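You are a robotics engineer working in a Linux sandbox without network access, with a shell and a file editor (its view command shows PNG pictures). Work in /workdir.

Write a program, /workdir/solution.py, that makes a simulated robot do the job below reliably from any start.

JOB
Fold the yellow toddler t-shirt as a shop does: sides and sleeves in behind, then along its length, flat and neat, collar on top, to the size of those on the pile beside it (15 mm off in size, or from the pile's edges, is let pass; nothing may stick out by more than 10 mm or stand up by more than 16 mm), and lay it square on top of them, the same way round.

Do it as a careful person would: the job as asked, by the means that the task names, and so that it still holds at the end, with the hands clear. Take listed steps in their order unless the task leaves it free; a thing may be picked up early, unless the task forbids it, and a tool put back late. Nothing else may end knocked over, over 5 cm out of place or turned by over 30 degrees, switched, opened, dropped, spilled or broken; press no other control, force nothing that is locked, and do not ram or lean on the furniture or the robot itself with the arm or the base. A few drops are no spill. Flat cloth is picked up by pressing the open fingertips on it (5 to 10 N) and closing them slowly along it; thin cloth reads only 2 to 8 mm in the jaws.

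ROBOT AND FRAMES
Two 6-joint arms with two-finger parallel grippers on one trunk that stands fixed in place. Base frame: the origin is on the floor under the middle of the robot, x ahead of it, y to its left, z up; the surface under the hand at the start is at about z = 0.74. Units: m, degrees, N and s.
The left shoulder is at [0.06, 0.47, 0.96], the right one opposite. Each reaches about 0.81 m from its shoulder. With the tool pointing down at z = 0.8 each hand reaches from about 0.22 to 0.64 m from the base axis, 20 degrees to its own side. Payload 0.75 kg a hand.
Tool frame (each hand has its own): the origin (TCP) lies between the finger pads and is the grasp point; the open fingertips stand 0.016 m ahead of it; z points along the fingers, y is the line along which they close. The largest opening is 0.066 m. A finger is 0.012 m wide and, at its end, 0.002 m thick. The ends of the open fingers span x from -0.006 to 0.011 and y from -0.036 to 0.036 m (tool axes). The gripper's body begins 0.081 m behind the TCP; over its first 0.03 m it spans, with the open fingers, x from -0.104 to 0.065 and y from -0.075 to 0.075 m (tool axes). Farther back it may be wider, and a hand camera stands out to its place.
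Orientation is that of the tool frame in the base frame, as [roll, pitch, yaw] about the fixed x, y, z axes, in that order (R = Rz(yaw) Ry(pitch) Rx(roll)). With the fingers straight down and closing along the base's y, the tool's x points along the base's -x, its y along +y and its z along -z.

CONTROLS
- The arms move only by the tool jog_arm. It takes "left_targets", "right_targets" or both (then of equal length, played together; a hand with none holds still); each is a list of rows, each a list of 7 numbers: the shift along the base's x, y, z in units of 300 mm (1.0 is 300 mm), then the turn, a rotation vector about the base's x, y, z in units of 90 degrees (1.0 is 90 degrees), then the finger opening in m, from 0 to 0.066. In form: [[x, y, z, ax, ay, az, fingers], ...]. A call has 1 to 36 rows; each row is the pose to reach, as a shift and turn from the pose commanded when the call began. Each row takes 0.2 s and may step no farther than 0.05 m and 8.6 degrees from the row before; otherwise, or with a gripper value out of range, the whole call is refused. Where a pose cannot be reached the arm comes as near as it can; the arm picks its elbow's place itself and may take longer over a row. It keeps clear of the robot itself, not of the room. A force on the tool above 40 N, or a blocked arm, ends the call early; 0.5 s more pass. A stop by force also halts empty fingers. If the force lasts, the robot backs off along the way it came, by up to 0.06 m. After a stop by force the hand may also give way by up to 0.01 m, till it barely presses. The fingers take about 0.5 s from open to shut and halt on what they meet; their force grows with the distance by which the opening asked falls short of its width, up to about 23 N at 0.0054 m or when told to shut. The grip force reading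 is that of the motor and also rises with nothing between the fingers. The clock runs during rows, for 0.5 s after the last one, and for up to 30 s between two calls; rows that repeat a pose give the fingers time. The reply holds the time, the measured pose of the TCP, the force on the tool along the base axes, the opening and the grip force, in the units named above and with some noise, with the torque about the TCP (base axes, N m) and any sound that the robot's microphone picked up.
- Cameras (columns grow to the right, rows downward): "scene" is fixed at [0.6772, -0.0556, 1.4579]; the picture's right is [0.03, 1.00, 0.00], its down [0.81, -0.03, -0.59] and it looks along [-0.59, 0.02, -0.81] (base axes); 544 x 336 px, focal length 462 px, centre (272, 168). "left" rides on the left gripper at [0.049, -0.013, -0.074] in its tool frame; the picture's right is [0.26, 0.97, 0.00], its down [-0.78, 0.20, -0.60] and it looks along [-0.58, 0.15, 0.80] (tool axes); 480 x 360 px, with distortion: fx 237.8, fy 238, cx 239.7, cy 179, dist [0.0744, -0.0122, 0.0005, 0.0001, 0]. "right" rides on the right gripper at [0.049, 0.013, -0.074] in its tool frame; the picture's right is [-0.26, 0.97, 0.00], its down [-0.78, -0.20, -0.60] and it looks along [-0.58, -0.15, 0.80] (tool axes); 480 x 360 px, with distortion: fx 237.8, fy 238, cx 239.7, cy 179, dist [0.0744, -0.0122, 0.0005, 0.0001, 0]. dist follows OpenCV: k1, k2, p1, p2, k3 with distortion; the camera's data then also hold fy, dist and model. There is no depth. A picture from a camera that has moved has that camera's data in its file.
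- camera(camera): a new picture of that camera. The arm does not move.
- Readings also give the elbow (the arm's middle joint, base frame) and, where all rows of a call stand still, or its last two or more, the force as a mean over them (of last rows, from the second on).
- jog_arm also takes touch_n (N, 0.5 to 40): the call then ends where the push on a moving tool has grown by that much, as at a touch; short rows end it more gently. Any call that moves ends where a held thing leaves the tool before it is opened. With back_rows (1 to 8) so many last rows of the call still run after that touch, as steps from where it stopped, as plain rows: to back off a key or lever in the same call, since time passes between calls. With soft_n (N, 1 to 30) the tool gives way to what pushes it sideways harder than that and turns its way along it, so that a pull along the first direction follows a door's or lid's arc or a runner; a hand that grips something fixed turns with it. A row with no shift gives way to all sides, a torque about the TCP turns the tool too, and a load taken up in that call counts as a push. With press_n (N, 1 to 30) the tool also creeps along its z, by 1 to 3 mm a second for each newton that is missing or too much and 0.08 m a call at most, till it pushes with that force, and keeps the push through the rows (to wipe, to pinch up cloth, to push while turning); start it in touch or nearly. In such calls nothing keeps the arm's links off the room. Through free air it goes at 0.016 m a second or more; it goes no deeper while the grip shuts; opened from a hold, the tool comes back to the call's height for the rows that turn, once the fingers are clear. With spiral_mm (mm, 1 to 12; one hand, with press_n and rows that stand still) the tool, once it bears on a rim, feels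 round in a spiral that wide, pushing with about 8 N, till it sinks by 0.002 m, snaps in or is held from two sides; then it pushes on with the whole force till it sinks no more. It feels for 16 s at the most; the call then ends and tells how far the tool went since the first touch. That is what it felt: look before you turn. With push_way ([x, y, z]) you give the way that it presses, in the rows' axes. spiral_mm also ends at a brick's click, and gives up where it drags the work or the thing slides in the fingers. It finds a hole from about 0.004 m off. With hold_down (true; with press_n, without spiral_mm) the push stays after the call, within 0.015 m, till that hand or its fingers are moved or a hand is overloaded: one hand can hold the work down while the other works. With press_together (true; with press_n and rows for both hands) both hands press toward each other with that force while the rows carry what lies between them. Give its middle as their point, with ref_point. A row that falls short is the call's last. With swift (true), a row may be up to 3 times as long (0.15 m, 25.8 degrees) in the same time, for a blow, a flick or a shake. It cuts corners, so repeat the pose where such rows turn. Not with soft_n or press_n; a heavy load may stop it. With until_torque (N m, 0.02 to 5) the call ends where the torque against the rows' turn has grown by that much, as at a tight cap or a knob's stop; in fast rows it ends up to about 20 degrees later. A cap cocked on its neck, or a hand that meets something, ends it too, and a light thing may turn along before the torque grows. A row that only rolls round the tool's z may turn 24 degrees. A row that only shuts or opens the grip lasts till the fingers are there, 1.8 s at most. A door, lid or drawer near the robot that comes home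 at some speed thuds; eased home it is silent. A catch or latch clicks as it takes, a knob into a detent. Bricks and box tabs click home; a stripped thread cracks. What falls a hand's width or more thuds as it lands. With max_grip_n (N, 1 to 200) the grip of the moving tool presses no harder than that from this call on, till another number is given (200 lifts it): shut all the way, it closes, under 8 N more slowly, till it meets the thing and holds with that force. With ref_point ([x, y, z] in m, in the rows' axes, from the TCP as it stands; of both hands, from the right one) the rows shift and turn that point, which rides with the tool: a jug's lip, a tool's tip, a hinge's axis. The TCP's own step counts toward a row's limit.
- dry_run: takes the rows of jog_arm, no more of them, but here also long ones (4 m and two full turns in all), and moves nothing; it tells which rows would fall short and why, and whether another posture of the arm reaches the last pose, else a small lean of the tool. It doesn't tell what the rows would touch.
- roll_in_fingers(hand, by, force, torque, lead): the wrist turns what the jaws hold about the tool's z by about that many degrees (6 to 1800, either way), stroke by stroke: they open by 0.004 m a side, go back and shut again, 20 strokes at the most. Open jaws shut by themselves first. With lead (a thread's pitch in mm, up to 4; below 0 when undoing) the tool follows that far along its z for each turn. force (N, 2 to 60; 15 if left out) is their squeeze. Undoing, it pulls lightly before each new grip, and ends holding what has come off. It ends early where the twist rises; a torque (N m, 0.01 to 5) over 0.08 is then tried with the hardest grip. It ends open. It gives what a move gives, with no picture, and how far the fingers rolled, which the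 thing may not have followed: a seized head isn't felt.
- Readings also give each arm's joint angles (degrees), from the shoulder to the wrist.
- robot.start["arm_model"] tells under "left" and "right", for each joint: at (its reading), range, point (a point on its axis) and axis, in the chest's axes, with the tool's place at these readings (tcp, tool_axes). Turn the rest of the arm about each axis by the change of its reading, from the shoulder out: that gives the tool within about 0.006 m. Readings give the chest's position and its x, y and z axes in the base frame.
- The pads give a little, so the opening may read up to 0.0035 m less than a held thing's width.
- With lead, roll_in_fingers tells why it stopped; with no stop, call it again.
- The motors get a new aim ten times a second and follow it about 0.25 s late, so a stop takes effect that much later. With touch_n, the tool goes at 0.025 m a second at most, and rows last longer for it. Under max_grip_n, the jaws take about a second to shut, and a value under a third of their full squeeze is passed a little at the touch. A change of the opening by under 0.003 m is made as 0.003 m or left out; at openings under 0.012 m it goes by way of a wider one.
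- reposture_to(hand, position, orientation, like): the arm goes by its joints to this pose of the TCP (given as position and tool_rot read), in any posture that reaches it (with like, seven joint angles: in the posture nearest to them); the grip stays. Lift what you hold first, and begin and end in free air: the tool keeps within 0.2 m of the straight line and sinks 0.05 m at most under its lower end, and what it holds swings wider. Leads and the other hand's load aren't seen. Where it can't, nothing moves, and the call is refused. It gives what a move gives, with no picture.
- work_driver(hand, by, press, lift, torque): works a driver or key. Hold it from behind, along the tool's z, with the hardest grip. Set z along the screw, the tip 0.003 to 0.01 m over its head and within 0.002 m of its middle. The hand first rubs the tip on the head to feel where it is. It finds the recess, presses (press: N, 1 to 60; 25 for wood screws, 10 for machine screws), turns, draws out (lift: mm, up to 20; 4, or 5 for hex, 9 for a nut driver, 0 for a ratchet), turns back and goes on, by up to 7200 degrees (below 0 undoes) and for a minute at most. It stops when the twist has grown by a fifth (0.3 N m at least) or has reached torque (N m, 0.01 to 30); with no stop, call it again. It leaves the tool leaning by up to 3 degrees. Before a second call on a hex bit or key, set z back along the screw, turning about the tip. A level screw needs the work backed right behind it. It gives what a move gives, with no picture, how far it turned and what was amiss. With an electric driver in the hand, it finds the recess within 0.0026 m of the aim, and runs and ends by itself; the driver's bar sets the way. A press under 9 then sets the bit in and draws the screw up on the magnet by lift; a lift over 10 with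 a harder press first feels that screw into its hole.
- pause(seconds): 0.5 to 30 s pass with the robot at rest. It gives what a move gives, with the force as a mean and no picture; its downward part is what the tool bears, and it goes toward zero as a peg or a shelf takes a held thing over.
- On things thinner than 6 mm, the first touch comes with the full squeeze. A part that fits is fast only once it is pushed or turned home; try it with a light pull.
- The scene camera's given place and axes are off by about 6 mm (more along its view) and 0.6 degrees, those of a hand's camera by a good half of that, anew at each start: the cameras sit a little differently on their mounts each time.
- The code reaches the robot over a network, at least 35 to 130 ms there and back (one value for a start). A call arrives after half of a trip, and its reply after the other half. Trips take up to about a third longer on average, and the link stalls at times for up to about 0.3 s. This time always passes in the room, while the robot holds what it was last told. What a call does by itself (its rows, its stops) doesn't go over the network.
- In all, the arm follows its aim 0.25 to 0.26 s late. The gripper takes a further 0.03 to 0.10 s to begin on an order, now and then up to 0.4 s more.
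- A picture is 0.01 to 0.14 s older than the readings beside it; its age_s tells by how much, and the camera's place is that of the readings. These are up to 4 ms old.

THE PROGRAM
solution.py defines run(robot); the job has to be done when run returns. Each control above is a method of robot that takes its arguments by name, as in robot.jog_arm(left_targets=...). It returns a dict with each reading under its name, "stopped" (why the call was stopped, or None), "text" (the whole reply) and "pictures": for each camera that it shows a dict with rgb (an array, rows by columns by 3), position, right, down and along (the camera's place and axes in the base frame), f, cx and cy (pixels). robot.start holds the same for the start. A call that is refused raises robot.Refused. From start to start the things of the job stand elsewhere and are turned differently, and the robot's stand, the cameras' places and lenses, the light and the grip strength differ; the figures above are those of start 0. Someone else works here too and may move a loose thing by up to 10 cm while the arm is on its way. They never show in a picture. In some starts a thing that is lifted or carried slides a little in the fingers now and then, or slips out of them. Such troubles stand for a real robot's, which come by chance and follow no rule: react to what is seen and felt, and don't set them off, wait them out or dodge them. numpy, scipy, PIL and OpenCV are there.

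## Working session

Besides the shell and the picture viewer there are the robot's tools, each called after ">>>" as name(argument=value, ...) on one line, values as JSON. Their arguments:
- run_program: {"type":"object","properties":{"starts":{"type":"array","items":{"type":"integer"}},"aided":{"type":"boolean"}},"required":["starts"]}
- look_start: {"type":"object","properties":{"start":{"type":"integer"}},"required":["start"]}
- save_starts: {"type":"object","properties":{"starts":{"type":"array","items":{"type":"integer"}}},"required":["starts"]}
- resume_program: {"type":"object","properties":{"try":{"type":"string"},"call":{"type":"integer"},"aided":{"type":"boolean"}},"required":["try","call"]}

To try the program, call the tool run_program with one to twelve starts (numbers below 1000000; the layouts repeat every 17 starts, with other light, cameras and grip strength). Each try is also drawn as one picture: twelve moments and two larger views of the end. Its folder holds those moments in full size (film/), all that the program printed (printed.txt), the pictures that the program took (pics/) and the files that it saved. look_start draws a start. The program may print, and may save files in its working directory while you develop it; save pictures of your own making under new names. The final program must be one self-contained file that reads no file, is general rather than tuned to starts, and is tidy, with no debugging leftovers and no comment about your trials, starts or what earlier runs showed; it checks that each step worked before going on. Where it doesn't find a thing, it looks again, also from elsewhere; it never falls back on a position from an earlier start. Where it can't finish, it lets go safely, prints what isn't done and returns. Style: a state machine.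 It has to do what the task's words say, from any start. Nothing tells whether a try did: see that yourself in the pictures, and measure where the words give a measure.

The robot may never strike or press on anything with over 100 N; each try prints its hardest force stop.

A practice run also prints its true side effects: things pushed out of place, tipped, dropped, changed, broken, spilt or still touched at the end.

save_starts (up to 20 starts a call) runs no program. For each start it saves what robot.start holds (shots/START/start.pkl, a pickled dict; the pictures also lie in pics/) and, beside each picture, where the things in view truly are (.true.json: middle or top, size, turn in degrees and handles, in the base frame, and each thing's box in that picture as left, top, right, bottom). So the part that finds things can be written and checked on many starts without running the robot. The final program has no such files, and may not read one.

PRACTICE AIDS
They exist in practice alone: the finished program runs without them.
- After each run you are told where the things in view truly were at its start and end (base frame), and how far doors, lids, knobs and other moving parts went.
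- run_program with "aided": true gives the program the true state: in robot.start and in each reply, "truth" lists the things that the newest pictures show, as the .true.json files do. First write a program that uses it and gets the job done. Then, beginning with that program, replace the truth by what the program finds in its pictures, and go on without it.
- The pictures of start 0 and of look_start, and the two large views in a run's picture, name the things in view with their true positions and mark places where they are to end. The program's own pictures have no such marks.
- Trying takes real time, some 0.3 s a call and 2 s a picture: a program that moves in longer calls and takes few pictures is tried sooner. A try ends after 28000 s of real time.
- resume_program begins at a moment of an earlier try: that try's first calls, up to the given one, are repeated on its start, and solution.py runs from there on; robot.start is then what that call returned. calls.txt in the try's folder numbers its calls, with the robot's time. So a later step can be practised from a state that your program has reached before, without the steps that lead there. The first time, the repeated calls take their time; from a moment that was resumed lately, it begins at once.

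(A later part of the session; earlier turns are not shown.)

View /tmp/a.png

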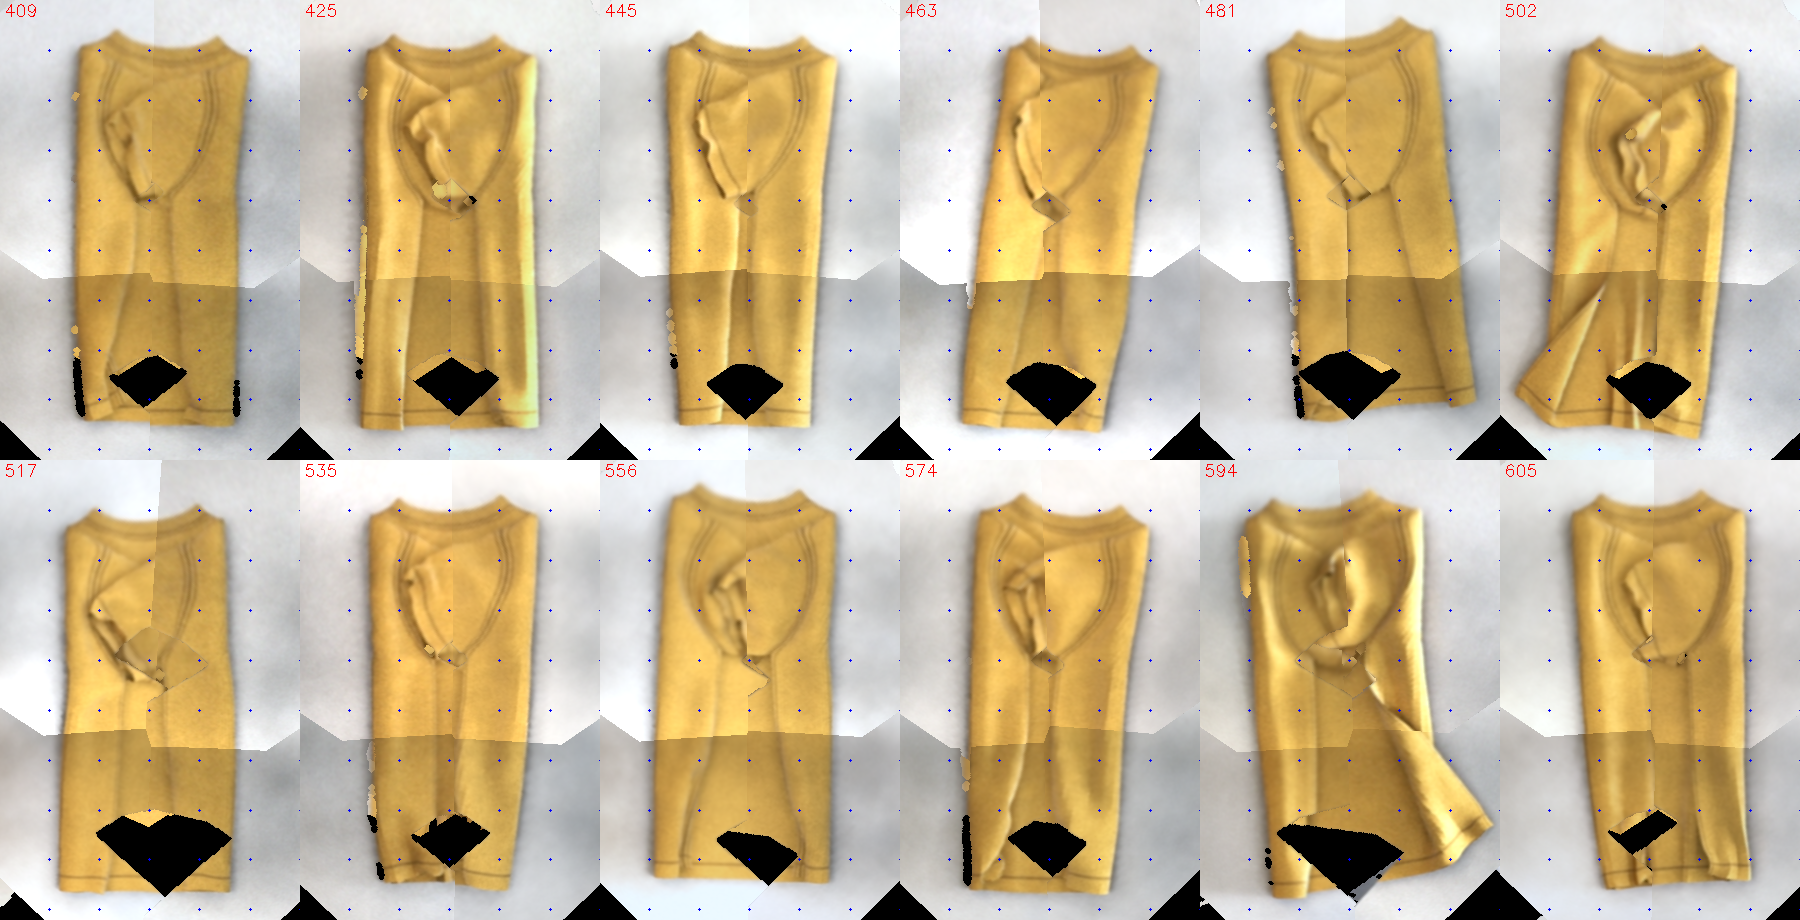

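```bash
cd /workdir/dev; sed -n '/saved drag/,/saved sides/p' ../runs/012_start517/log.txt | cut -c1-230 | grep -v "^\[.*\] t=[0-9.]* $" | grep -v "^    [lr] tip" ; python3 show.py 012 517 4 300 "both hover:l" "both hover:r" "both shut:l:0" "both shut:r:0" arc:l:0 arc:r:0 off:l:0 off:r:0 off:s:0 "both shut:l:-1" "both shut:r:-1" arc:l:1 arc:r:1 off:l:1 off:r:1 off:s:1
```

```text
== saved drag at call 21
    NEAR both left [ 1.9 -3.1  0. ] 56 1.00
    NEAR both right [0. 0. 0.] 0 0.00
    PINCH both {'left': 0.0033, 'right': 0.0}
    NEAR both right [0. 0. 0.] 0 0.00
[36 both press] t=31.1 right hand out of reach, approached as far as the arm can: row 5 (row 5: the arm would meet the robot's body; short by 0.005 m and 0.0 degrees)
[37 both press2] t=31.8 right hand out of reach, approached as far as the arm can: row 1 (row 1: the arm would meet the robot's body; short by 0.025 m and 1.0 degrees)
    PINCH both {'right': 0.0}
    TRUTH [[0.283, -0.143, 0.742], [0.284, 0.061, 0.75], [0.581, -0.023, 0.778], [0.589, -0.225, 0.742]] neck [0.668, 0.005, 0.742] top 0.778 c [0.489, -0.02, 0.744] box [[0.288, 0.1, 0.747], [0.283, -0.143, 0.742], [0.589, -0.225
    TRUTH [[0.279, -0.166, 0.742], [0.276, 0.026, 0.756], [0.563, -0.069, 0.755], [0.587, -0.239, 0.741]] neck [0.656, -0.014, 0.742] top 0.766 c [0.479, -0.043, 0.744] box [[0.651, 0.061, 0.744], [0.275, 0.066, 0.744], [0.279, -0
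    NEAR both right [  0.6 -13.1   0. ] 95 1.00
    NEAR both left [ -0.  -22.3   0. ] 32 1.00
[54 both press] t=49.0 left hand out of reach, approached as far as the arm can: row 5 (row 5: the arm would meet the robot's body; short by 0.004 m and 0.0 degrees)
[55 both press2] t=50.3 left hand out of reach, approached as far as the arm can: row 1 (row 1: the arm would meet the robot's body; short by 0.032 m and 2.0 degrees)
    PINCH both {'right': 0.0033, 'left': 0.0}
    NEAR both left [  -0.  -333.1    0. ] 24 1.00
[64 both press] t=57.1 left hand out of reach, approached as far as the arm can: row 4 (row 4: the arm would meet the robot's body; short by 0.003 m and 0.0 degrees)
[65 both press2] t=57.9 left hand out of reach, approached as far as the arm can: row 1 (row 1: the arm would meet the robot's body; short by 0.028 m and 1.0 degrees)
    PINCH both {'left': 0.0}
    TRUTH [[0.286, -0.088, 0.747], [0.27, 0.016, 0.756], [0.569, -0.044, 0.757], [0.577, 0.027, 0.775]] neck [0.656, -0.013, 0.742] top 0.775 c [0.479, -0.019, 0.747] box [[0.65, 0.065, 0.744], [0.27, 0.056, 0.744], [0.282, -0.116
    TRUTH [[0.279, -0.046, 0.746], [0.271, 0.054, 0.758], [0.557, -0.026, 0.758], [0.56, 0.063, 0.761]] neck [0.644, 0.007, 0.742] top 0.766 c [0.469, 0.005, 0.747] box [[0.638, 0.083, 0.744], [0.273, 0.092, 0.742], [0.271, -0.077
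== saved sides at call 77
```

View /tmp/a.png

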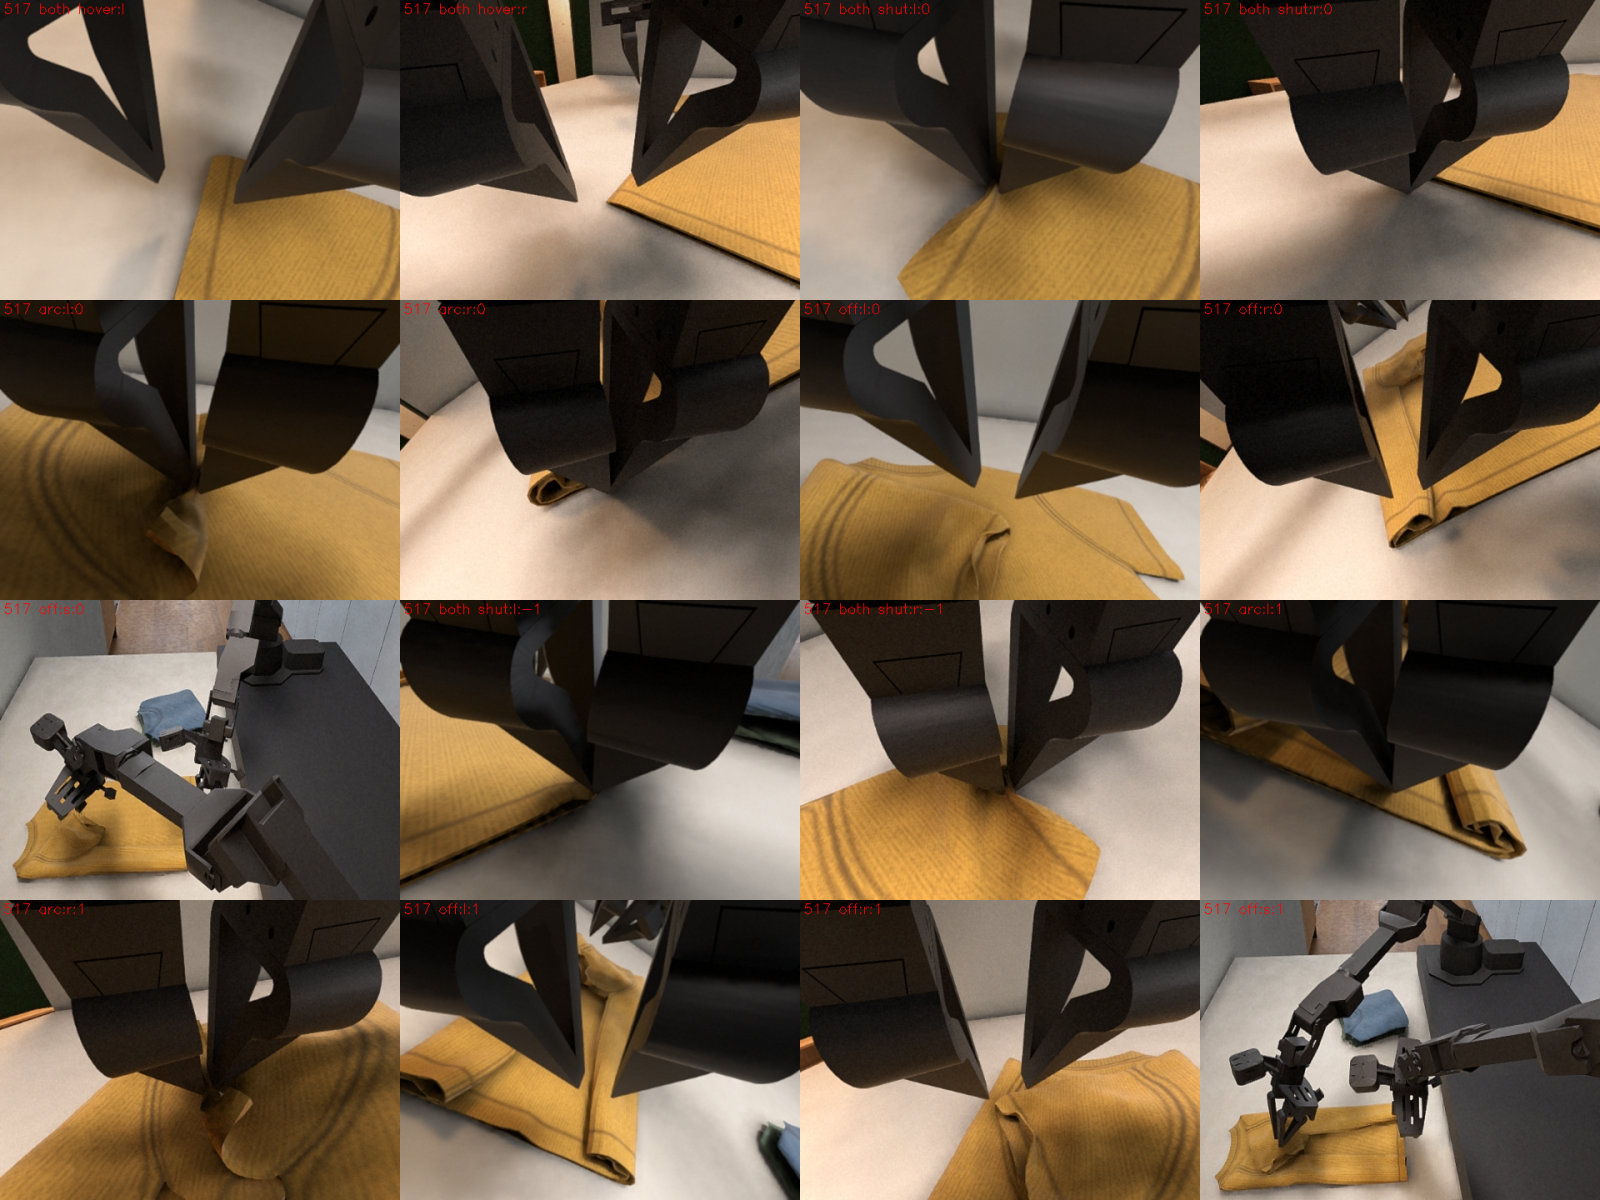

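```bash
cd /workdir/dev; for s in 502 594 481 605 535; do echo "=== $s"; head -1 ../runs/012_start$s/log.txt; sed -n '/saved drag/,/saved sides/p' ../runs/012_start$s/log.txt | grep -E "TRUTH|PINCH|NEAR" | cut -c1-190; done
```

```text
=== 502
{'mode': 'both', 'hem': ('diag', 0.026), 'mirror': 0, 'lean': 30, 'sleeve': 'B', 'length': 'direct', 'lg': 0.025, 'lv': 0.055, 'edge': (0.04, 38), 'lay': 35}
    NEAR both left [ 2.1 -5.2  0. ] 54 1.00
    NEAR both right [-0.1 -2.4  0. ] 24 1.00
    PINCH both {'left': 0.0023, 'right': 0.0}
    NEAR both right [-0.   0.2  0. ] 22 1.00
    PINCH both {'right': 0.0}
    TRUTH [[0.267, -0.129, 0.742], [0.315, 0.144, 0.749], [0.57, -0.019, 0.772], [0.57, -0.22, 0.742]] neck [0.657, 0.007, 0.742] top 0.776 c [0.477, -0.012, 0.745] box [[0.315, 0.144, 0.749
    TRUTH [[0.268, -0.129, 0.742], [0.303, 0.121, 0.746], [0.561, -0.041, 0.758], [0.571, -0.22, 0.742]] neck [0.654, 0.009, 0.742] top 0.765 c [0.475, -0.016, 0.745] box [[0.303, 0.121, 0.7
    NEAR both right [-4.2  7.4  0. ] 105 1.00
    NEAR both left [4.8 9.7 0. ] 32 1.00
    PINCH both {'right': 0.0027, 'left': 0.0027}
    TRUTH [[0.29, -0.043, 0.752], [0.303, 0.131, 0.746], [0.552, -0.047, 0.752], [0.571, 0.015, 0.785]] neck [0.647, -0.001, 0.742] top 0.787 c [0.469, 0.003, 0.747] box [[0.303, 0.131, 0.74
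    TRUTH [[0.282, -0.005, 0.759], [0.303, 0.131, 0.747], [0.549, -0.047, 0.752], [0.565, 0.024, 0.781]] neck [0.645, -0.004, 0.742] top 0.783 c [0.469, 0.007, 0.748] box [[0.303, 0.131, 0.7
=== 594
{'mode': 'first', 'hem': ('cloth', 0.024), 'lean': 30, 'du': 0.01, 'sleeve': 'A', 'length': 'pull', 'lg': 0.035, 'lv': 0.062, 'edge': (0.048, 4), 'lay': 30}
    NEAR hem left [ 8.7 -2.7  0. ] 139 1.00
    PINCH hem {'left': 0.0013}
    TRUTH [[0.295, -0.174, 0.742], [0.29, 0.119, 0.747], [0.589, 0.214, 0.742], [0.59, -0.241, 0.741]] neck [0.673, -0.014, 0.742] top 0.755 c [0.494, -0.018, 0.743] box [[0.589, 0.214, 0.74
    TRUTH [[0.295, -0.174, 0.742], [0.29, 0.119, 0.747], [0.589, 0.214, 0.742], [0.59, -0.241, 0.741]] neck [0.673, -0.014, 0.742] top 0.755 c [0.494, -0.018, 0.743] box [[0.589, 0.214, 0.74
    NEAR sleeve left [12.8 -3.   0. ] 63 1.00
    PINCH sleeve {'left': 0.0026}
    TRUTH [[0.299, -0.169, 0.742], [0.292, 0.057, 0.748], [0.596, -0.038, 0.761], [0.599, -0.236, 0.741]] neck [0.675, -0.005, 0.742] top 0.765 c [0.497, -0.038, 0.745] box [[0.668, 0.072, 0
    TRUTH [[0.299, -0.169, 0.742], [0.292, 0.057, 0.747], [0.596, -0.049, 0.758], [0.599, -0.236, 0.742]] neck [0.675, -0.005, 0.742] top 0.763 c [0.497, -0.037, 0.744] box [[0.668, 0.072, 0
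    NEAR hem right [13.2  8.7  0. ] 173 1.00
    PINCH hem {'right': 0.0013}
    TRUTH [[0.297, -0.099, 0.752], [0.271, 0.048, 0.748], [0.572, -0.023, 0.758], [0.603, -0.209, 0.742]] neck [0.656, 0.023, 0.742] top 0.766 c [0.483, -0.019, 0.745] box [[0.646, 0.098, 0.
    TRUTH [[0.296, -0.144, 0.751], [0.271, 0.048, 0.748], [0.572, -0.023, 0.758], [0.603, -0.209, 0.742]] neck [0.656, 0.023, 0.742] top 0.761 c [0.483, -0.02, 0.745] box [[0.646, 0.098, 0.7
    NEAR sleeve right [-0.5 43.9  0. ] 46 1.00
    PINCH sleeve {'right': 0.0026}
    TRUTH [[0.341, -0.145, 0.749], [0.271, 0.049, 0.748], [0.575, -0.027, 0.754], [0.597, 0.004, 0.773]] neck [0.658, 0.02, 0.742] top 0.773 c [0.485, -0.001, 0.747] box [[0.647, 0.097, 0.74
    TRUTH [[0.34, -0.148, 0.748], [0.271, 0.049, 0.748], [0.575, -0.028, 0.753], [0.593, 0.028, 0.771]] neck [0.658, 0.021, 0.742] top 0.771 c [0.484, -0.001, 0.747] box [[0.646, 0.098, 0.74
=== 481
{'mode': 'both', 'hem': ('diag', 0.026), 'mirror': 1, 'lean': 20, 'sleeve': 'A', 'length': 'pull', 'lg': 0.025, 'lv': 0.062, 'edge': (0.03, 7), 'lay': 30}
    NEAR both left [ 4.9 -1.9  0. ] 75 1.00
    NEAR both right [ 0.  -2.3  0. ] 29 1.00
    PINCH both {'left': 0.0025, 'right': 0.0021}
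    TRUTH [[0.288, -0.146, 0.742], [0.299, 0.047, 0.744], [0.581, -0.013, 0.757], [0.591, -0.219, 0.741]] neck [0.668, 0.011, 0.742] top 0.768 c [0.489, -0.019, 0.744] box [[0.656, 0.095, 0.
    TRUTH [[0.301, -0.166, 0.742], [0.297, 0.021, 0.749], [0.584, -0.038, 0.764], [0.606, -0.224, 0.741]] neck [0.666, 0.009, 0.742] top 0.769 c [0.491, -0.037, 0.745] box [[0.641, 0.091, 0.
    NEAR both right [15.   7.8  0. ] 67 1.00
    NEAR both left [  0.3 -12.6   0. ] 25 1.00
    PINCH both {'right': 0.0025, 'left': 0.0}
    NEAR both left [  0.1 -12.6   0. ] 25 1.00
    PINCH both {'left': 0.0}
    TRUTH [[0.293, -0.105, 0.746], [0.297, 0.021, 0.749], [0.582, -0.033, 0.759], [0.586, 0.022, 0.762]] neck [0.664, 0.003, 0.742] top 0.769 c [0.488, -0.015, 0.747] box [[0.644, 0.087, 0.7
    TRUTH [[0.293, -0.105, 0.746], [0.297, 0.021, 0.749], [0.582, -0.037, 0.758], [0.579, 0.042, 0.758]] neck [0.664, 0.003, 0.742] top 0.769 c [0.488, -0.016, 0.747] box [[0.644, 0.087, 0.7
=== 605
{'mode': 'both', 'hem': ('diag', 0.034), 'mirror': 0.5, 'lean': 30, 'sleeve': 'A', 'length': 'pull', 'lg': 0.025, 'lv': 0.062, 'edge': (0.035, 20), 'lay': 30}
    NEAR both left [ 6.  -0.7  0. ] 76 1.00
    NEAR both right [-0.4  8.5  0. ] 32 1.00
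    PINCH both {'left': 0.0029, 'right': 0.0023}
    TRUTH [[0.289, -0.167, 0.742], [0.304, 0.038, 0.752], [0.585, -0.028, 0.758], [0.563, -0.222, 0.741]] neck [0.661, -0.001, 0.742] top 0.762 c [0.483, -0.034, 0.744] box [[0.656, 0.076, 0
    TRUTH [[0.29, -0.172, 0.742], [0.288, 0.0, 0.759], [0.587, -0.052, 0.756], [0.569, -0.221, 0.741]] neck [0.658, 0.004, 0.742] top 0.764 c [0.481, -0.038, 0.745] box [[0.648, 0.082, 0.745
    NEAR both right [-30.9  25.4   0. ] 106 1.00
    NEAR both left [-0.3  3.7  0. ] 27 1.00
    PINCH both {'right': 0.0029, 'left': 0.0009}
    TRUTH [[0.307, -0.096, 0.749], [0.285, -0.001, 0.759], [0.584, -0.052, 0.754], [0.585, 0.006, 0.765]] neck [0.655, 0.0, 0.742] top 0.766 c [0.48, -0.018, 0.747] box [[0.647, 0.078, 0.744
    TRUTH [[0.287, -0.063, 0.76], [0.283, 0.003, 0.759], [0.58, -0.057, 0.752], [0.584, 0.024, 0.756]] neck [0.652, -0.003, 0.742] top 0.766 c [0.476, -0.016, 0.747] box [[0.646, 0.075, 0.74
=== 535
{'mode': 'both', 'hem': ('u', 0.02), 'mirror': 0, 'lean': 35, 'sleeve': 'A', 'length': 'pull', 'lg': 0.025, 'lv': 0.07, 'ls': 10, 'edge': (0.04, 7)}
    NEAR both left [ 1.4 -3.7  0. ] 59 1.00
    NEAR both right [0.  1.7 0. ] 74 1.00
    PINCH both {'left': 0.0031, 'right': 0.0025}
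    TRUTH [[0.279, -0.14, 0.742], [0.303, 0.056, 0.759], [0.586, -0.025, 0.758], [0.584, -0.221, 0.742]] neck [0.662, 0.01, 0.742] top 0.765 c [0.484, -0.019, 0.744] box [[0.658, 0.087, 0.74
    TRUTH [[0.292, -0.168, 0.742], [0.295, -0.003, 0.758], [0.587, -0.047, 0.761], [0.6, -0.228, 0.741]] neck [0.664, 0.004, 0.742] top 0.769 c [0.488, -0.036, 0.744] box [[0.655, 0.081, 0.7
    NEAR both right [12.3  8.3  0. ] 80 1.00
    NEAR both left [  0.2 -13.9   0. ] 44 0.82
    PINCH both {'right': 0.0025, 'left': 0.0012}
    TRUTH [[0.292, -0.065, 0.75], [0.291, -0.004, 0.757], [0.58, -0.04, 0.757], [0.596, 0.012, 0.768]] neck [0.658, -0.006, 0.742] top 0.771 c [0.481, -0.012, 0.748] box [[0.651, 0.072, 0.74
    TRUTH [[0.293, -0.036, 0.751], [0.295, 0.01, 0.762], [0.579, -0.041, 0.757], [0.593, 0.038, 0.76]] neck [0.657, -0.008, 0.742] top 0.772 c [0.483, -0.007, 0.748] box [[0.283, 0.06, 0.751
```

```bash
cd /workdir/dev; cat e4.py e5.py e6.py | cut -c1-220; ls ../runs
```

```text
def run(robot):
    g = Rig(robot)
    var = (start_no() // 17) % 4
    F = true_frame(g.truth()); N = Frame([0.268, 0.0], 0)
    drag(g, F, N)
    F = true_frame(look(g)); g.save("drag")
    U, V = F.R[:, 0], F.R[:, 1]; m = 0.092
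    def fold(spec):
        pinch(g, {h: (F.at(u, v), o, w) for h, (u, v, o, w) in spec.items()}, pics=True)
        starts = {h: g.now(h) for h in spec}; ends = {h: F.at(u, 2 * m - v, 0.012) for h, (u, v, o, w) in spec.items()}
        arc(g, ends, starts=starts, t1=0.5, tag="arc1"); g.pic("scene"); g.truth()
        arc(g, ends, starts=starts, t0=0.5, tag="arc2"); g.pic("scene"); g.truth(); [g.pic(h) for h in HANDS]
        release(g, spec); g.pic("scene"); g.truth()
    sleeve = (0.298, 0.213, V, 0.04); hem = (0.02, 0.13, V, 0.035)
    if var == 0: fold({"left": sleeve, "right": (0.02, 0.137, -U, 0.035)})
    else: g.go({"right": Pose(np.array([0.42, -0.22, 0.98]), attitude(70, 0), 0.066)}, tag="watch")
    if var == 1: fold({"left": sleeve}); fold({"left": hem})
    if var == 2: fold({"left": hem}); fold({"left": sleeve})
    if var == 3: fold({"left": (0.242, 0.175, V, 0.04)})
    look(g); g.save("side")
def run(robot):
    g = Rig(robot)
    var = (start_no() // 17) % 12
    F = survey(g); N = Frame([0.265, {7: 0.025, 9: 0.04}.get(var, 0.0)], 0)
    drag(g, F, N)
    F = relook(g, N); g.save("drag")
    U = F.R[:, 0]; m = 0.09
    for near, far in (HANDS, HANDS[::-1]):
        s = g.arms[near].side; V = s * F.R[:, 1]
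        at = lambda u, v, z=0.0: F.at(u, s * v, z)
        def fold(spec, scoop=4, du=0, over=0, height=0.8, shift=np.zeros(3), tag=""):
            pinch(g, {h: (at(u, v) + shift, V, w) for h, (u, v, w) in spec.items()}, pics=True, scoop=scoop, tag=tag)
            starts = {h: g.now(h) for h in spec}; ends = {h: at(u + du, 2 * m - v - over, 0.012) for h, (u, v, w) in spec.items()}
            arc(g, ends, starts=starts, height=height, tag="arc")
            if over: g.go({h: g.now(h, V * over) for h in spec}, step=0.01, tag="back")
            [g.pic(h) for h in HANDS]; g.truth()
            release(g, spec); g.pic(far); g.pic("scene"); return g.truth()
        sleeve = (0.298, 0.213, 0.04)
        if var not in (5, 6): g.go({far: Pose(np.array([0.44, -s * 0.20, 0.98]), attitude(s * 75, 25), 0.066)}, tag="watch")
        if var in (0, 1, 2, 3, 4, 11):
            hem, scoop = {0: ((0.025, 0.13, 0.04), 0), 1: ((0.025, 0.12, 0.05), 4), 2: ((0.025, 0.13, 0.04), 8), 3: ((0.06, 0.128, 0.04), 4), 4: ((0.12, 0.128, 0.04), 4), 11: ((0.02, 0.137, 0.03), 4)}[var]
            k = 2 if s > 0 else 3
            g.pic("scene"); g.pic(far); T0 = g.truth(); T1 = fold({near: hem}, scoop, tag="hem")
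            shift = (np.array(T1["own_corners"][k]) - T0["own_corners"][k]) * [1, 1, 0]; LOG(f"    sleeve shift {shift}")
            fold({near: sleeve}, shift=shift, tag="sleeve")
        if var == 5: fold({near: sleeve, far: (0.025, 0.13, 0.035)}, tag="both")
        if var == 6: fold({near: sleeve, far: (0.06, 0.13, 0.035)}, tag="both")
        if var == 7: fold({near: sleeve}, du=0.025, tag="sleeve")
        if var == 8: fold({near: (0.275, 0.198, 0.04)}, du=0.01, tag="sleeve")
        if var == 9: fold({near: sleeve}, over=0.035, tag="sleeve")
        if var == 10: fold({near: sleeve}, height=1.0, tag="sleeve")
        if var in (5, 6, 7, 9): break
    inspect(g); g.save("side")
def run(robot):
    now = robot.start; robot.start = pickle.load(open("/workdir/shots/225/start.pkl", "rb"))
    g = Rig(robot); g.load("/workdir/runs/007_start225/state_side.pkl")
    V = view_from(g, 0.50, 0.15, 1.0, 60, 0) + view_from(g, 0.34, 0.14, 0.98, 10, -5); g.truth()
    p, miss = fit_outline(outline(V, 0.747), folded_outline, [0.265, 0, 0, 0.406, 0.18], np.array([0.05, 0.05, 0.2, 0.01, 0.02]))
    LOG(f"    STRIP {p.round(4)} {np.mean(abs(miss) < 0.004):.2f}")
    F = frame_of(p); U, W = F.R[:, 0], F.R[:, 1]; L = p[3]
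    grasp(g, {h: (F.at(0.025, a.side * 0.062), -U, 0.038, aim(F.yaw + a.side * 90, -U, 3, 15, -a.side * W)) for h, a in g.arms.items()}, tag="hem")
    g.save("hem")
    swing(g, {h: Pose(F.at(L - 0.045, a.side * 0.062, 0.028), aim(F.yaw + a.side * 90, -U, 0, 30, -a.side * W), 0.0) for h, a in g.arms.items()}, height=0.8, n=24, tag="over")
    g.pic("scene"); g.truth(); snap(g)
    release(g, HANDS); g.pic("scene"); g.truth()
    V = view_from(g, 0.56, 0.15, 0.98, 60, 0) + view_from(g, 0.47, 0.14, 0.98, 10, 0); g.pic("scene"); g.truth()
    p, miss = fit_outline(outline(V, 0.753), folded_outline, [*F.at(0.2, 0)[:2], p[2], 0.2, 0.18], np.array([0.05, 0.05, 0.2, 0.03, 0.02]))
    LOG(f"    PACK {p.round(4)} {np.mean(abs(miss) < 0.004):.2f}")
    g.save("length")
    F = frame_of(p); U, W = F.R[:, 0], F.R[:, 1]; L = p[3]
    g.go({"left": Pose(np.array([0.42, 0.22, 0.93]), attitude(-80, 25), 0.066), "right": Pose(np.array([0.38, -0.36, 1.05]), attitude(0, 0), 0.066)}); snap(g)
    B = things(g)["blue"]; Pf = Frame(B["centre"], B["yaw"] + 90); Pf.o[2] = 0.78
    a = g.arms["right"]; R = aim(F.yaw - 90, -U, 3, 12, W)
    grasp(g, {"right": (F.at(0.035, 0), -U, 0.052, R)}, tag="edge", hover=0.045, z=0.003); g.pic("left"); g.pic("scene")
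    g.save("edge")
    g.go({"right": g.now("right", UP * 0.06 + U * 0.01, push=0)}, {"right": g.now("right", UP * 0.16 + U * 0.04, push=0)}, {"right": g.now("right", UP * 0.27 + U * 0.03, push=0)}, step=0.025, tag="lift")
    g.pic("left"); g.pic("scene"); g.truth()
    mid = Pose((g.now("right").tip + Pf.at(0.12, 0, 0.23)) / 2, attitude(0), 0.0); R = attitude(Pf.yaw + 90)
    g.go({"right": mid}, {"right": Pose(Pf.at(0.13, 0, 0.23), R, 0.0)}, turn=5, hold=3, learn=0.5, tag="carry"); g.pic("scene"); g.truth()
    g.save("carry")
    way = [(0.13, 0.18), (0.07, 0.16), (0.0, 0.125), (-0.05, 0.07), (-0.08, 0.02)]
    g.go(*[{"right": Pose(Pf.at(u, 0, z), R, 0.0)} for u, z in way], step=0.015, hold=1, tag="lay"); g.pic("scene"); g.truth(); snap(g)
    g.go({"right": g.now("right", -0.012 * Pf.R[:, 0], grip=0.03)}, tag="open"); g.pic("scene")
    g.go({"right": g.now("right", -0.025 * Pf.R[:, 0])}, {"right": g.now("right", -0.025 * Pf.R[:, 0] + 0.1 * UP)}, step=0.015, tag="off")
    for u, v, z, yaw, lean in [(-0.02, 0, 0.25, 0, 0), (0.0, 0.2, 0.05, -90, 25)]:
        g.go({"right": Pose(Pf.at(u, v, z + 0.1), attitude(Pf.yaw + yaw, lean), 0.066)}, {"right": Pose(Pf.at(u, v, z), attitude(Pf.yaw + yaw, lean), 0.066)}, tag="see"); g.pic("right")
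    g.pic("scene"); g.truth(); g.save("end")
002_start1
003_start7
004_start24
004_start3
004_start7
005_start24
005_start41
005_start58
005_start7
006_start24
006_start41
006_start58
006_start7
007_start205
007_start225
007_start245
007_start265
007_start285
007_start305
007_start308
007_start328
007_start348
007_start368
007_start388
007_start391
009_start225
010_start3
011_start3
012_start409
012_start425
012_start445
012_start463
012_start481
012_start502
012_start517
012_start535
012_start556
012_start574
012_start594
012_start605
```

```bash
cd /workdir/runs; for d in 007_start* 006_start* 005_start*; do s=${d#*start}; echo "=== $d var $(( (s/17)%12 )) / $(( (s/17)%4 ))"; sed -n '/saved drag/,$p' $d/log.txt | grep -E "TRUTH" | cut -c1-165 | uniq | sed -n 1,8p; done 2>&1 | grep -A8 -E "var (7|8|9|10) |006_start(58|24)" | head -70
```

```text
=== 007_start328 var 7 / 3
    TRUTH [[0.282, -0.145, 0.742], [0.325, 0.139, 0.742], [0.599, -0.012, 0.761], [0.59, -0.204, 0.741]] neck [0.654, 0.03, 0.742] top 0.776 c [0.482, -0.011, 0.745]
    TRUTH [[0.286, -0.145, 0.742], [0.325, 0.139, 0.742], [0.601, -0.024, 0.755], [0.594, -0.197, 0.741]] neck [0.655, 0.036, 0.742] top 0.765 c [0.483, -0.007, 0.74
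=== 007_start348 var 8 / 0
    TRUTH [[0.269, -0.13, 0.742], [0.28, 0.066, 0.748], [0.557, 0.005, 0.772], [0.569, -0.224, 0.742]] neck [0.658, 0.002, 0.742] top 0.773 c [0.479, -0.017, 0.745] 
    TRUTH [[0.273, -0.13, 0.742], [0.28, 0.066, 0.748], [0.554, 0.003, 0.773], [0.571, -0.215, 0.741]] neck [0.658, 0.011, 0.742] top 0.773 c [0.479, -0.012, 0.745] 
    TRUTH [[0.271, -0.13, 0.742], [0.28, 0.066, 0.748], [0.554, 0.0, 0.772], [0.573, -0.218, 0.742]] neck [0.658, 0.008, 0.742] top 0.772 c [0.479, -0.014, 0.745] bo
    TRUTH [[0.271, -0.13, 0.742], [0.28, 0.066, 0.748], [0.572, -0.042, 0.759], [0.573, -0.218, 0.742]] neck [0.656, 0.007, 0.742] top 0.764 c [0.478, -0.015, 0.744]
=== 007_start368 var 9 / 1
    TRUTH [[0.339, -0.177, 0.742], [0.315, 0.093, 0.751], [0.588, -0.01, 0.762], [0.605, -0.168, 0.742]] neck [0.661, 0.063, 0.742] top 0.771 c [0.496, -0.008, 0.746
    TRUTH [[0.345, -0.177, 0.742], [0.314, 0.091, 0.752], [0.592, -0.005, 0.763], [0.603, -0.158, 0.742]] neck [0.661, 0.071, 0.742] top 0.766 c [0.496, -0.003, 0.74
=== 007_start388 var 10 / 2
    TRUTH [[0.268, -0.067, 0.742], [0.341, 0.225, 0.742], [0.63, 0.231, 0.741], [0.554, -0.212, 0.742]] neck [0.668, 0.0, 0.742] top 0.757 c [0.498, 0.033, 0.743] bo
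    TRUTH [[0.269, -0.068, 0.742], [0.34, 0.225, 0.742], [0.63, 0.231, 0.741], [0.556, -0.206, 0.742]] neck [0.67, 0.003, 0.742] top 0.756 c [0.498, 0.035, 0.743] bo
    TRUTH [[0.285, -0.026, 0.751], [0.334, 0.22, 0.742], [0.63, 0.231, 0.741], [0.601, 0.041, 0.764]] neck [0.67, 0.002, 0.742] top 0.777 c [0.503, 0.056, 0.746] box
    TRUTH [[0.284, -0.028, 0.753], [0.334, 0.22, 0.742], [0.63, 0.231, 0.741], [0.6, 0.043, 0.758]] neck [0.671, 0.0, 0.742] top 0.771 c [0.503, 0.054, 0.745] box [[
=== 007_start391 var 11 / 3
    TRUTH [[0.273, -0.142, 0.742], [0.282, 0.159, 0.742], [0.591, 0.228, 0.742], [0.577, -0.23, 0.742]] neck [0.661, -0.002, 0.742] top 0.748 c [0.482, 0.003, 0.742]
    TRUTH [[0.272, -0.141, 0.742], [0.287, 0.155, 0.742], [0.591, 0.228, 0.742], [0.577, -0.23, 0.742]] neck [0.661, -0.002, 0.742] top 0.751 c [0.482, 0.003, 0.742]
    TRUTH [[0.274, -0.14, 0.742], [0.283, 0.065, 0.749], [0.581, -0.036, 0.762], [0.577, -0.227, 0.742]] neck [0.662, 0.0, 0.742] top 0.767 c [0.482, -0.021, 0.744] 
--
=== 006_start24 var 1 / 1
    TRUTH [[0.276, -0.148, 0.742], [0.275, 0.152, 0.749], [0.581, 0.101, 0.841], [0.582, -0.225, 0.742]] neck [0.658, 0.006, 0.742] top 0.844 c [0.479, -0.003, 0.748
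    TRUTH [[0.275, -0.148, 0.742], [0.274, 0.079, 0.747], [0.587, -0.017, 0.763], [0.582, -0.225, 0.742]] neck [0.658, 0.006, 0.742] top 0.764 c [0.479, -0.02, 0.744
    TRUTH [[0.277, -0.148, 0.742], [0.274, 0.079, 0.747], [0.569, -0.034, 0.758], [0.584, -0.22, 0.742]] neck [0.657, 0.01, 0.742] top 0.764 c [0.478, -0.018, 0.744]
    TRUTH [[0.277, -0.148, 0.742], [0.273, 0.08, 0.747], [0.569, -0.034, 0.758], [0.584, -0.22, 0.742]] neck [0.657, 0.01, 0.742] top 0.764 c [0.478, -0.017, 0.744] 
=== 006_start41 var 2 / 2
    TRUTH [[0.27, -0.138, 0.742], [0.281, 0.161, 0.742], [0.584, 0.23, 0.741], [0.574, -0.226, 0.742]] neck [0.658, 0.002, 0.742] top 0.748 c [0.478, 0.006, 0.742] b
    TRUTH [[0.27, -0.138, 0.742], [0.281, 0.161, 0.746], [0.583, 0.095, 0.845], [0.574, -0.226, 0.742]] neck [0.657, 0.003, 0.742] top 0.847 c [0.478, -0.002, 0.749]
    TRUTH [[0.27, -0.138, 0.742], [0.276, 0.067, 0.748], [0.586, -0.024, 0.759], [0.574, -0.226, 0.742]] neck [0.657, 0.003, 0.742] top 0.765 c [0.478, -0.021, 0.745
--
=== 006_start58 var 3 / 3
    TRUTH [[0.27, -0.144, 0.742], [0.275, 0.157, 0.749], [0.536, 0.139, 0.767], [0.576, -0.225, 0.742]] neck [0.655, 0.005, 0.742] top 0.822 c [0.475, -0.002, 0.748]
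    TRUTH [[0.27, -0.143, 0.742], [0.271, 0.083, 0.748], [0.55, 0.07, 0.761], [0.576, -0.225, 0.742]] neck [0.655, 0.005, 0.742] top 0.766 c [0.475, -0.015, 0.744] b
    TRUTH [[0.27, -0.143, 0.742], [0.271, 0.084, 0.75], [0.549, 0.07, 0.762], [0.576, -0.225, 0.742]] neck [0.655, 0.005, 0.742] top 0.769 c [0.475, -0.014, 0.744] b
=== 006_start7 var 0 / 0
    TRUTH [[0.268, -0.138, 0.742], [0.289, 0.109, 0.781], [0.582, 0.093, 0.844], [0.573, -0.224, 0.743]] neck [0.657, 0.004, 0.742] top 0.844 c [0.477, -0.002, 0.749
    TRUTH [[0.268, -0.138, 0.742], [0.289, 0.066, 0.757], [0.584, -0.021, 0.757], [0.573, -0.224, 0.743]] neck [0.656, 0.004, 0.742] top 0.78 c [0.476, -0.02, 0.745]
    TRUTH [[0.274, -0.139, 0.742], [0.285, 0.053, 0.763], [0.576, -0.039, 0.756], [0.577, -0.216, 0.741]] neck [0.656, 0.012, 0.742] top 0.769 c [0.478, -0.017, 0.74
=== 005_start24 var 1 / 1
```

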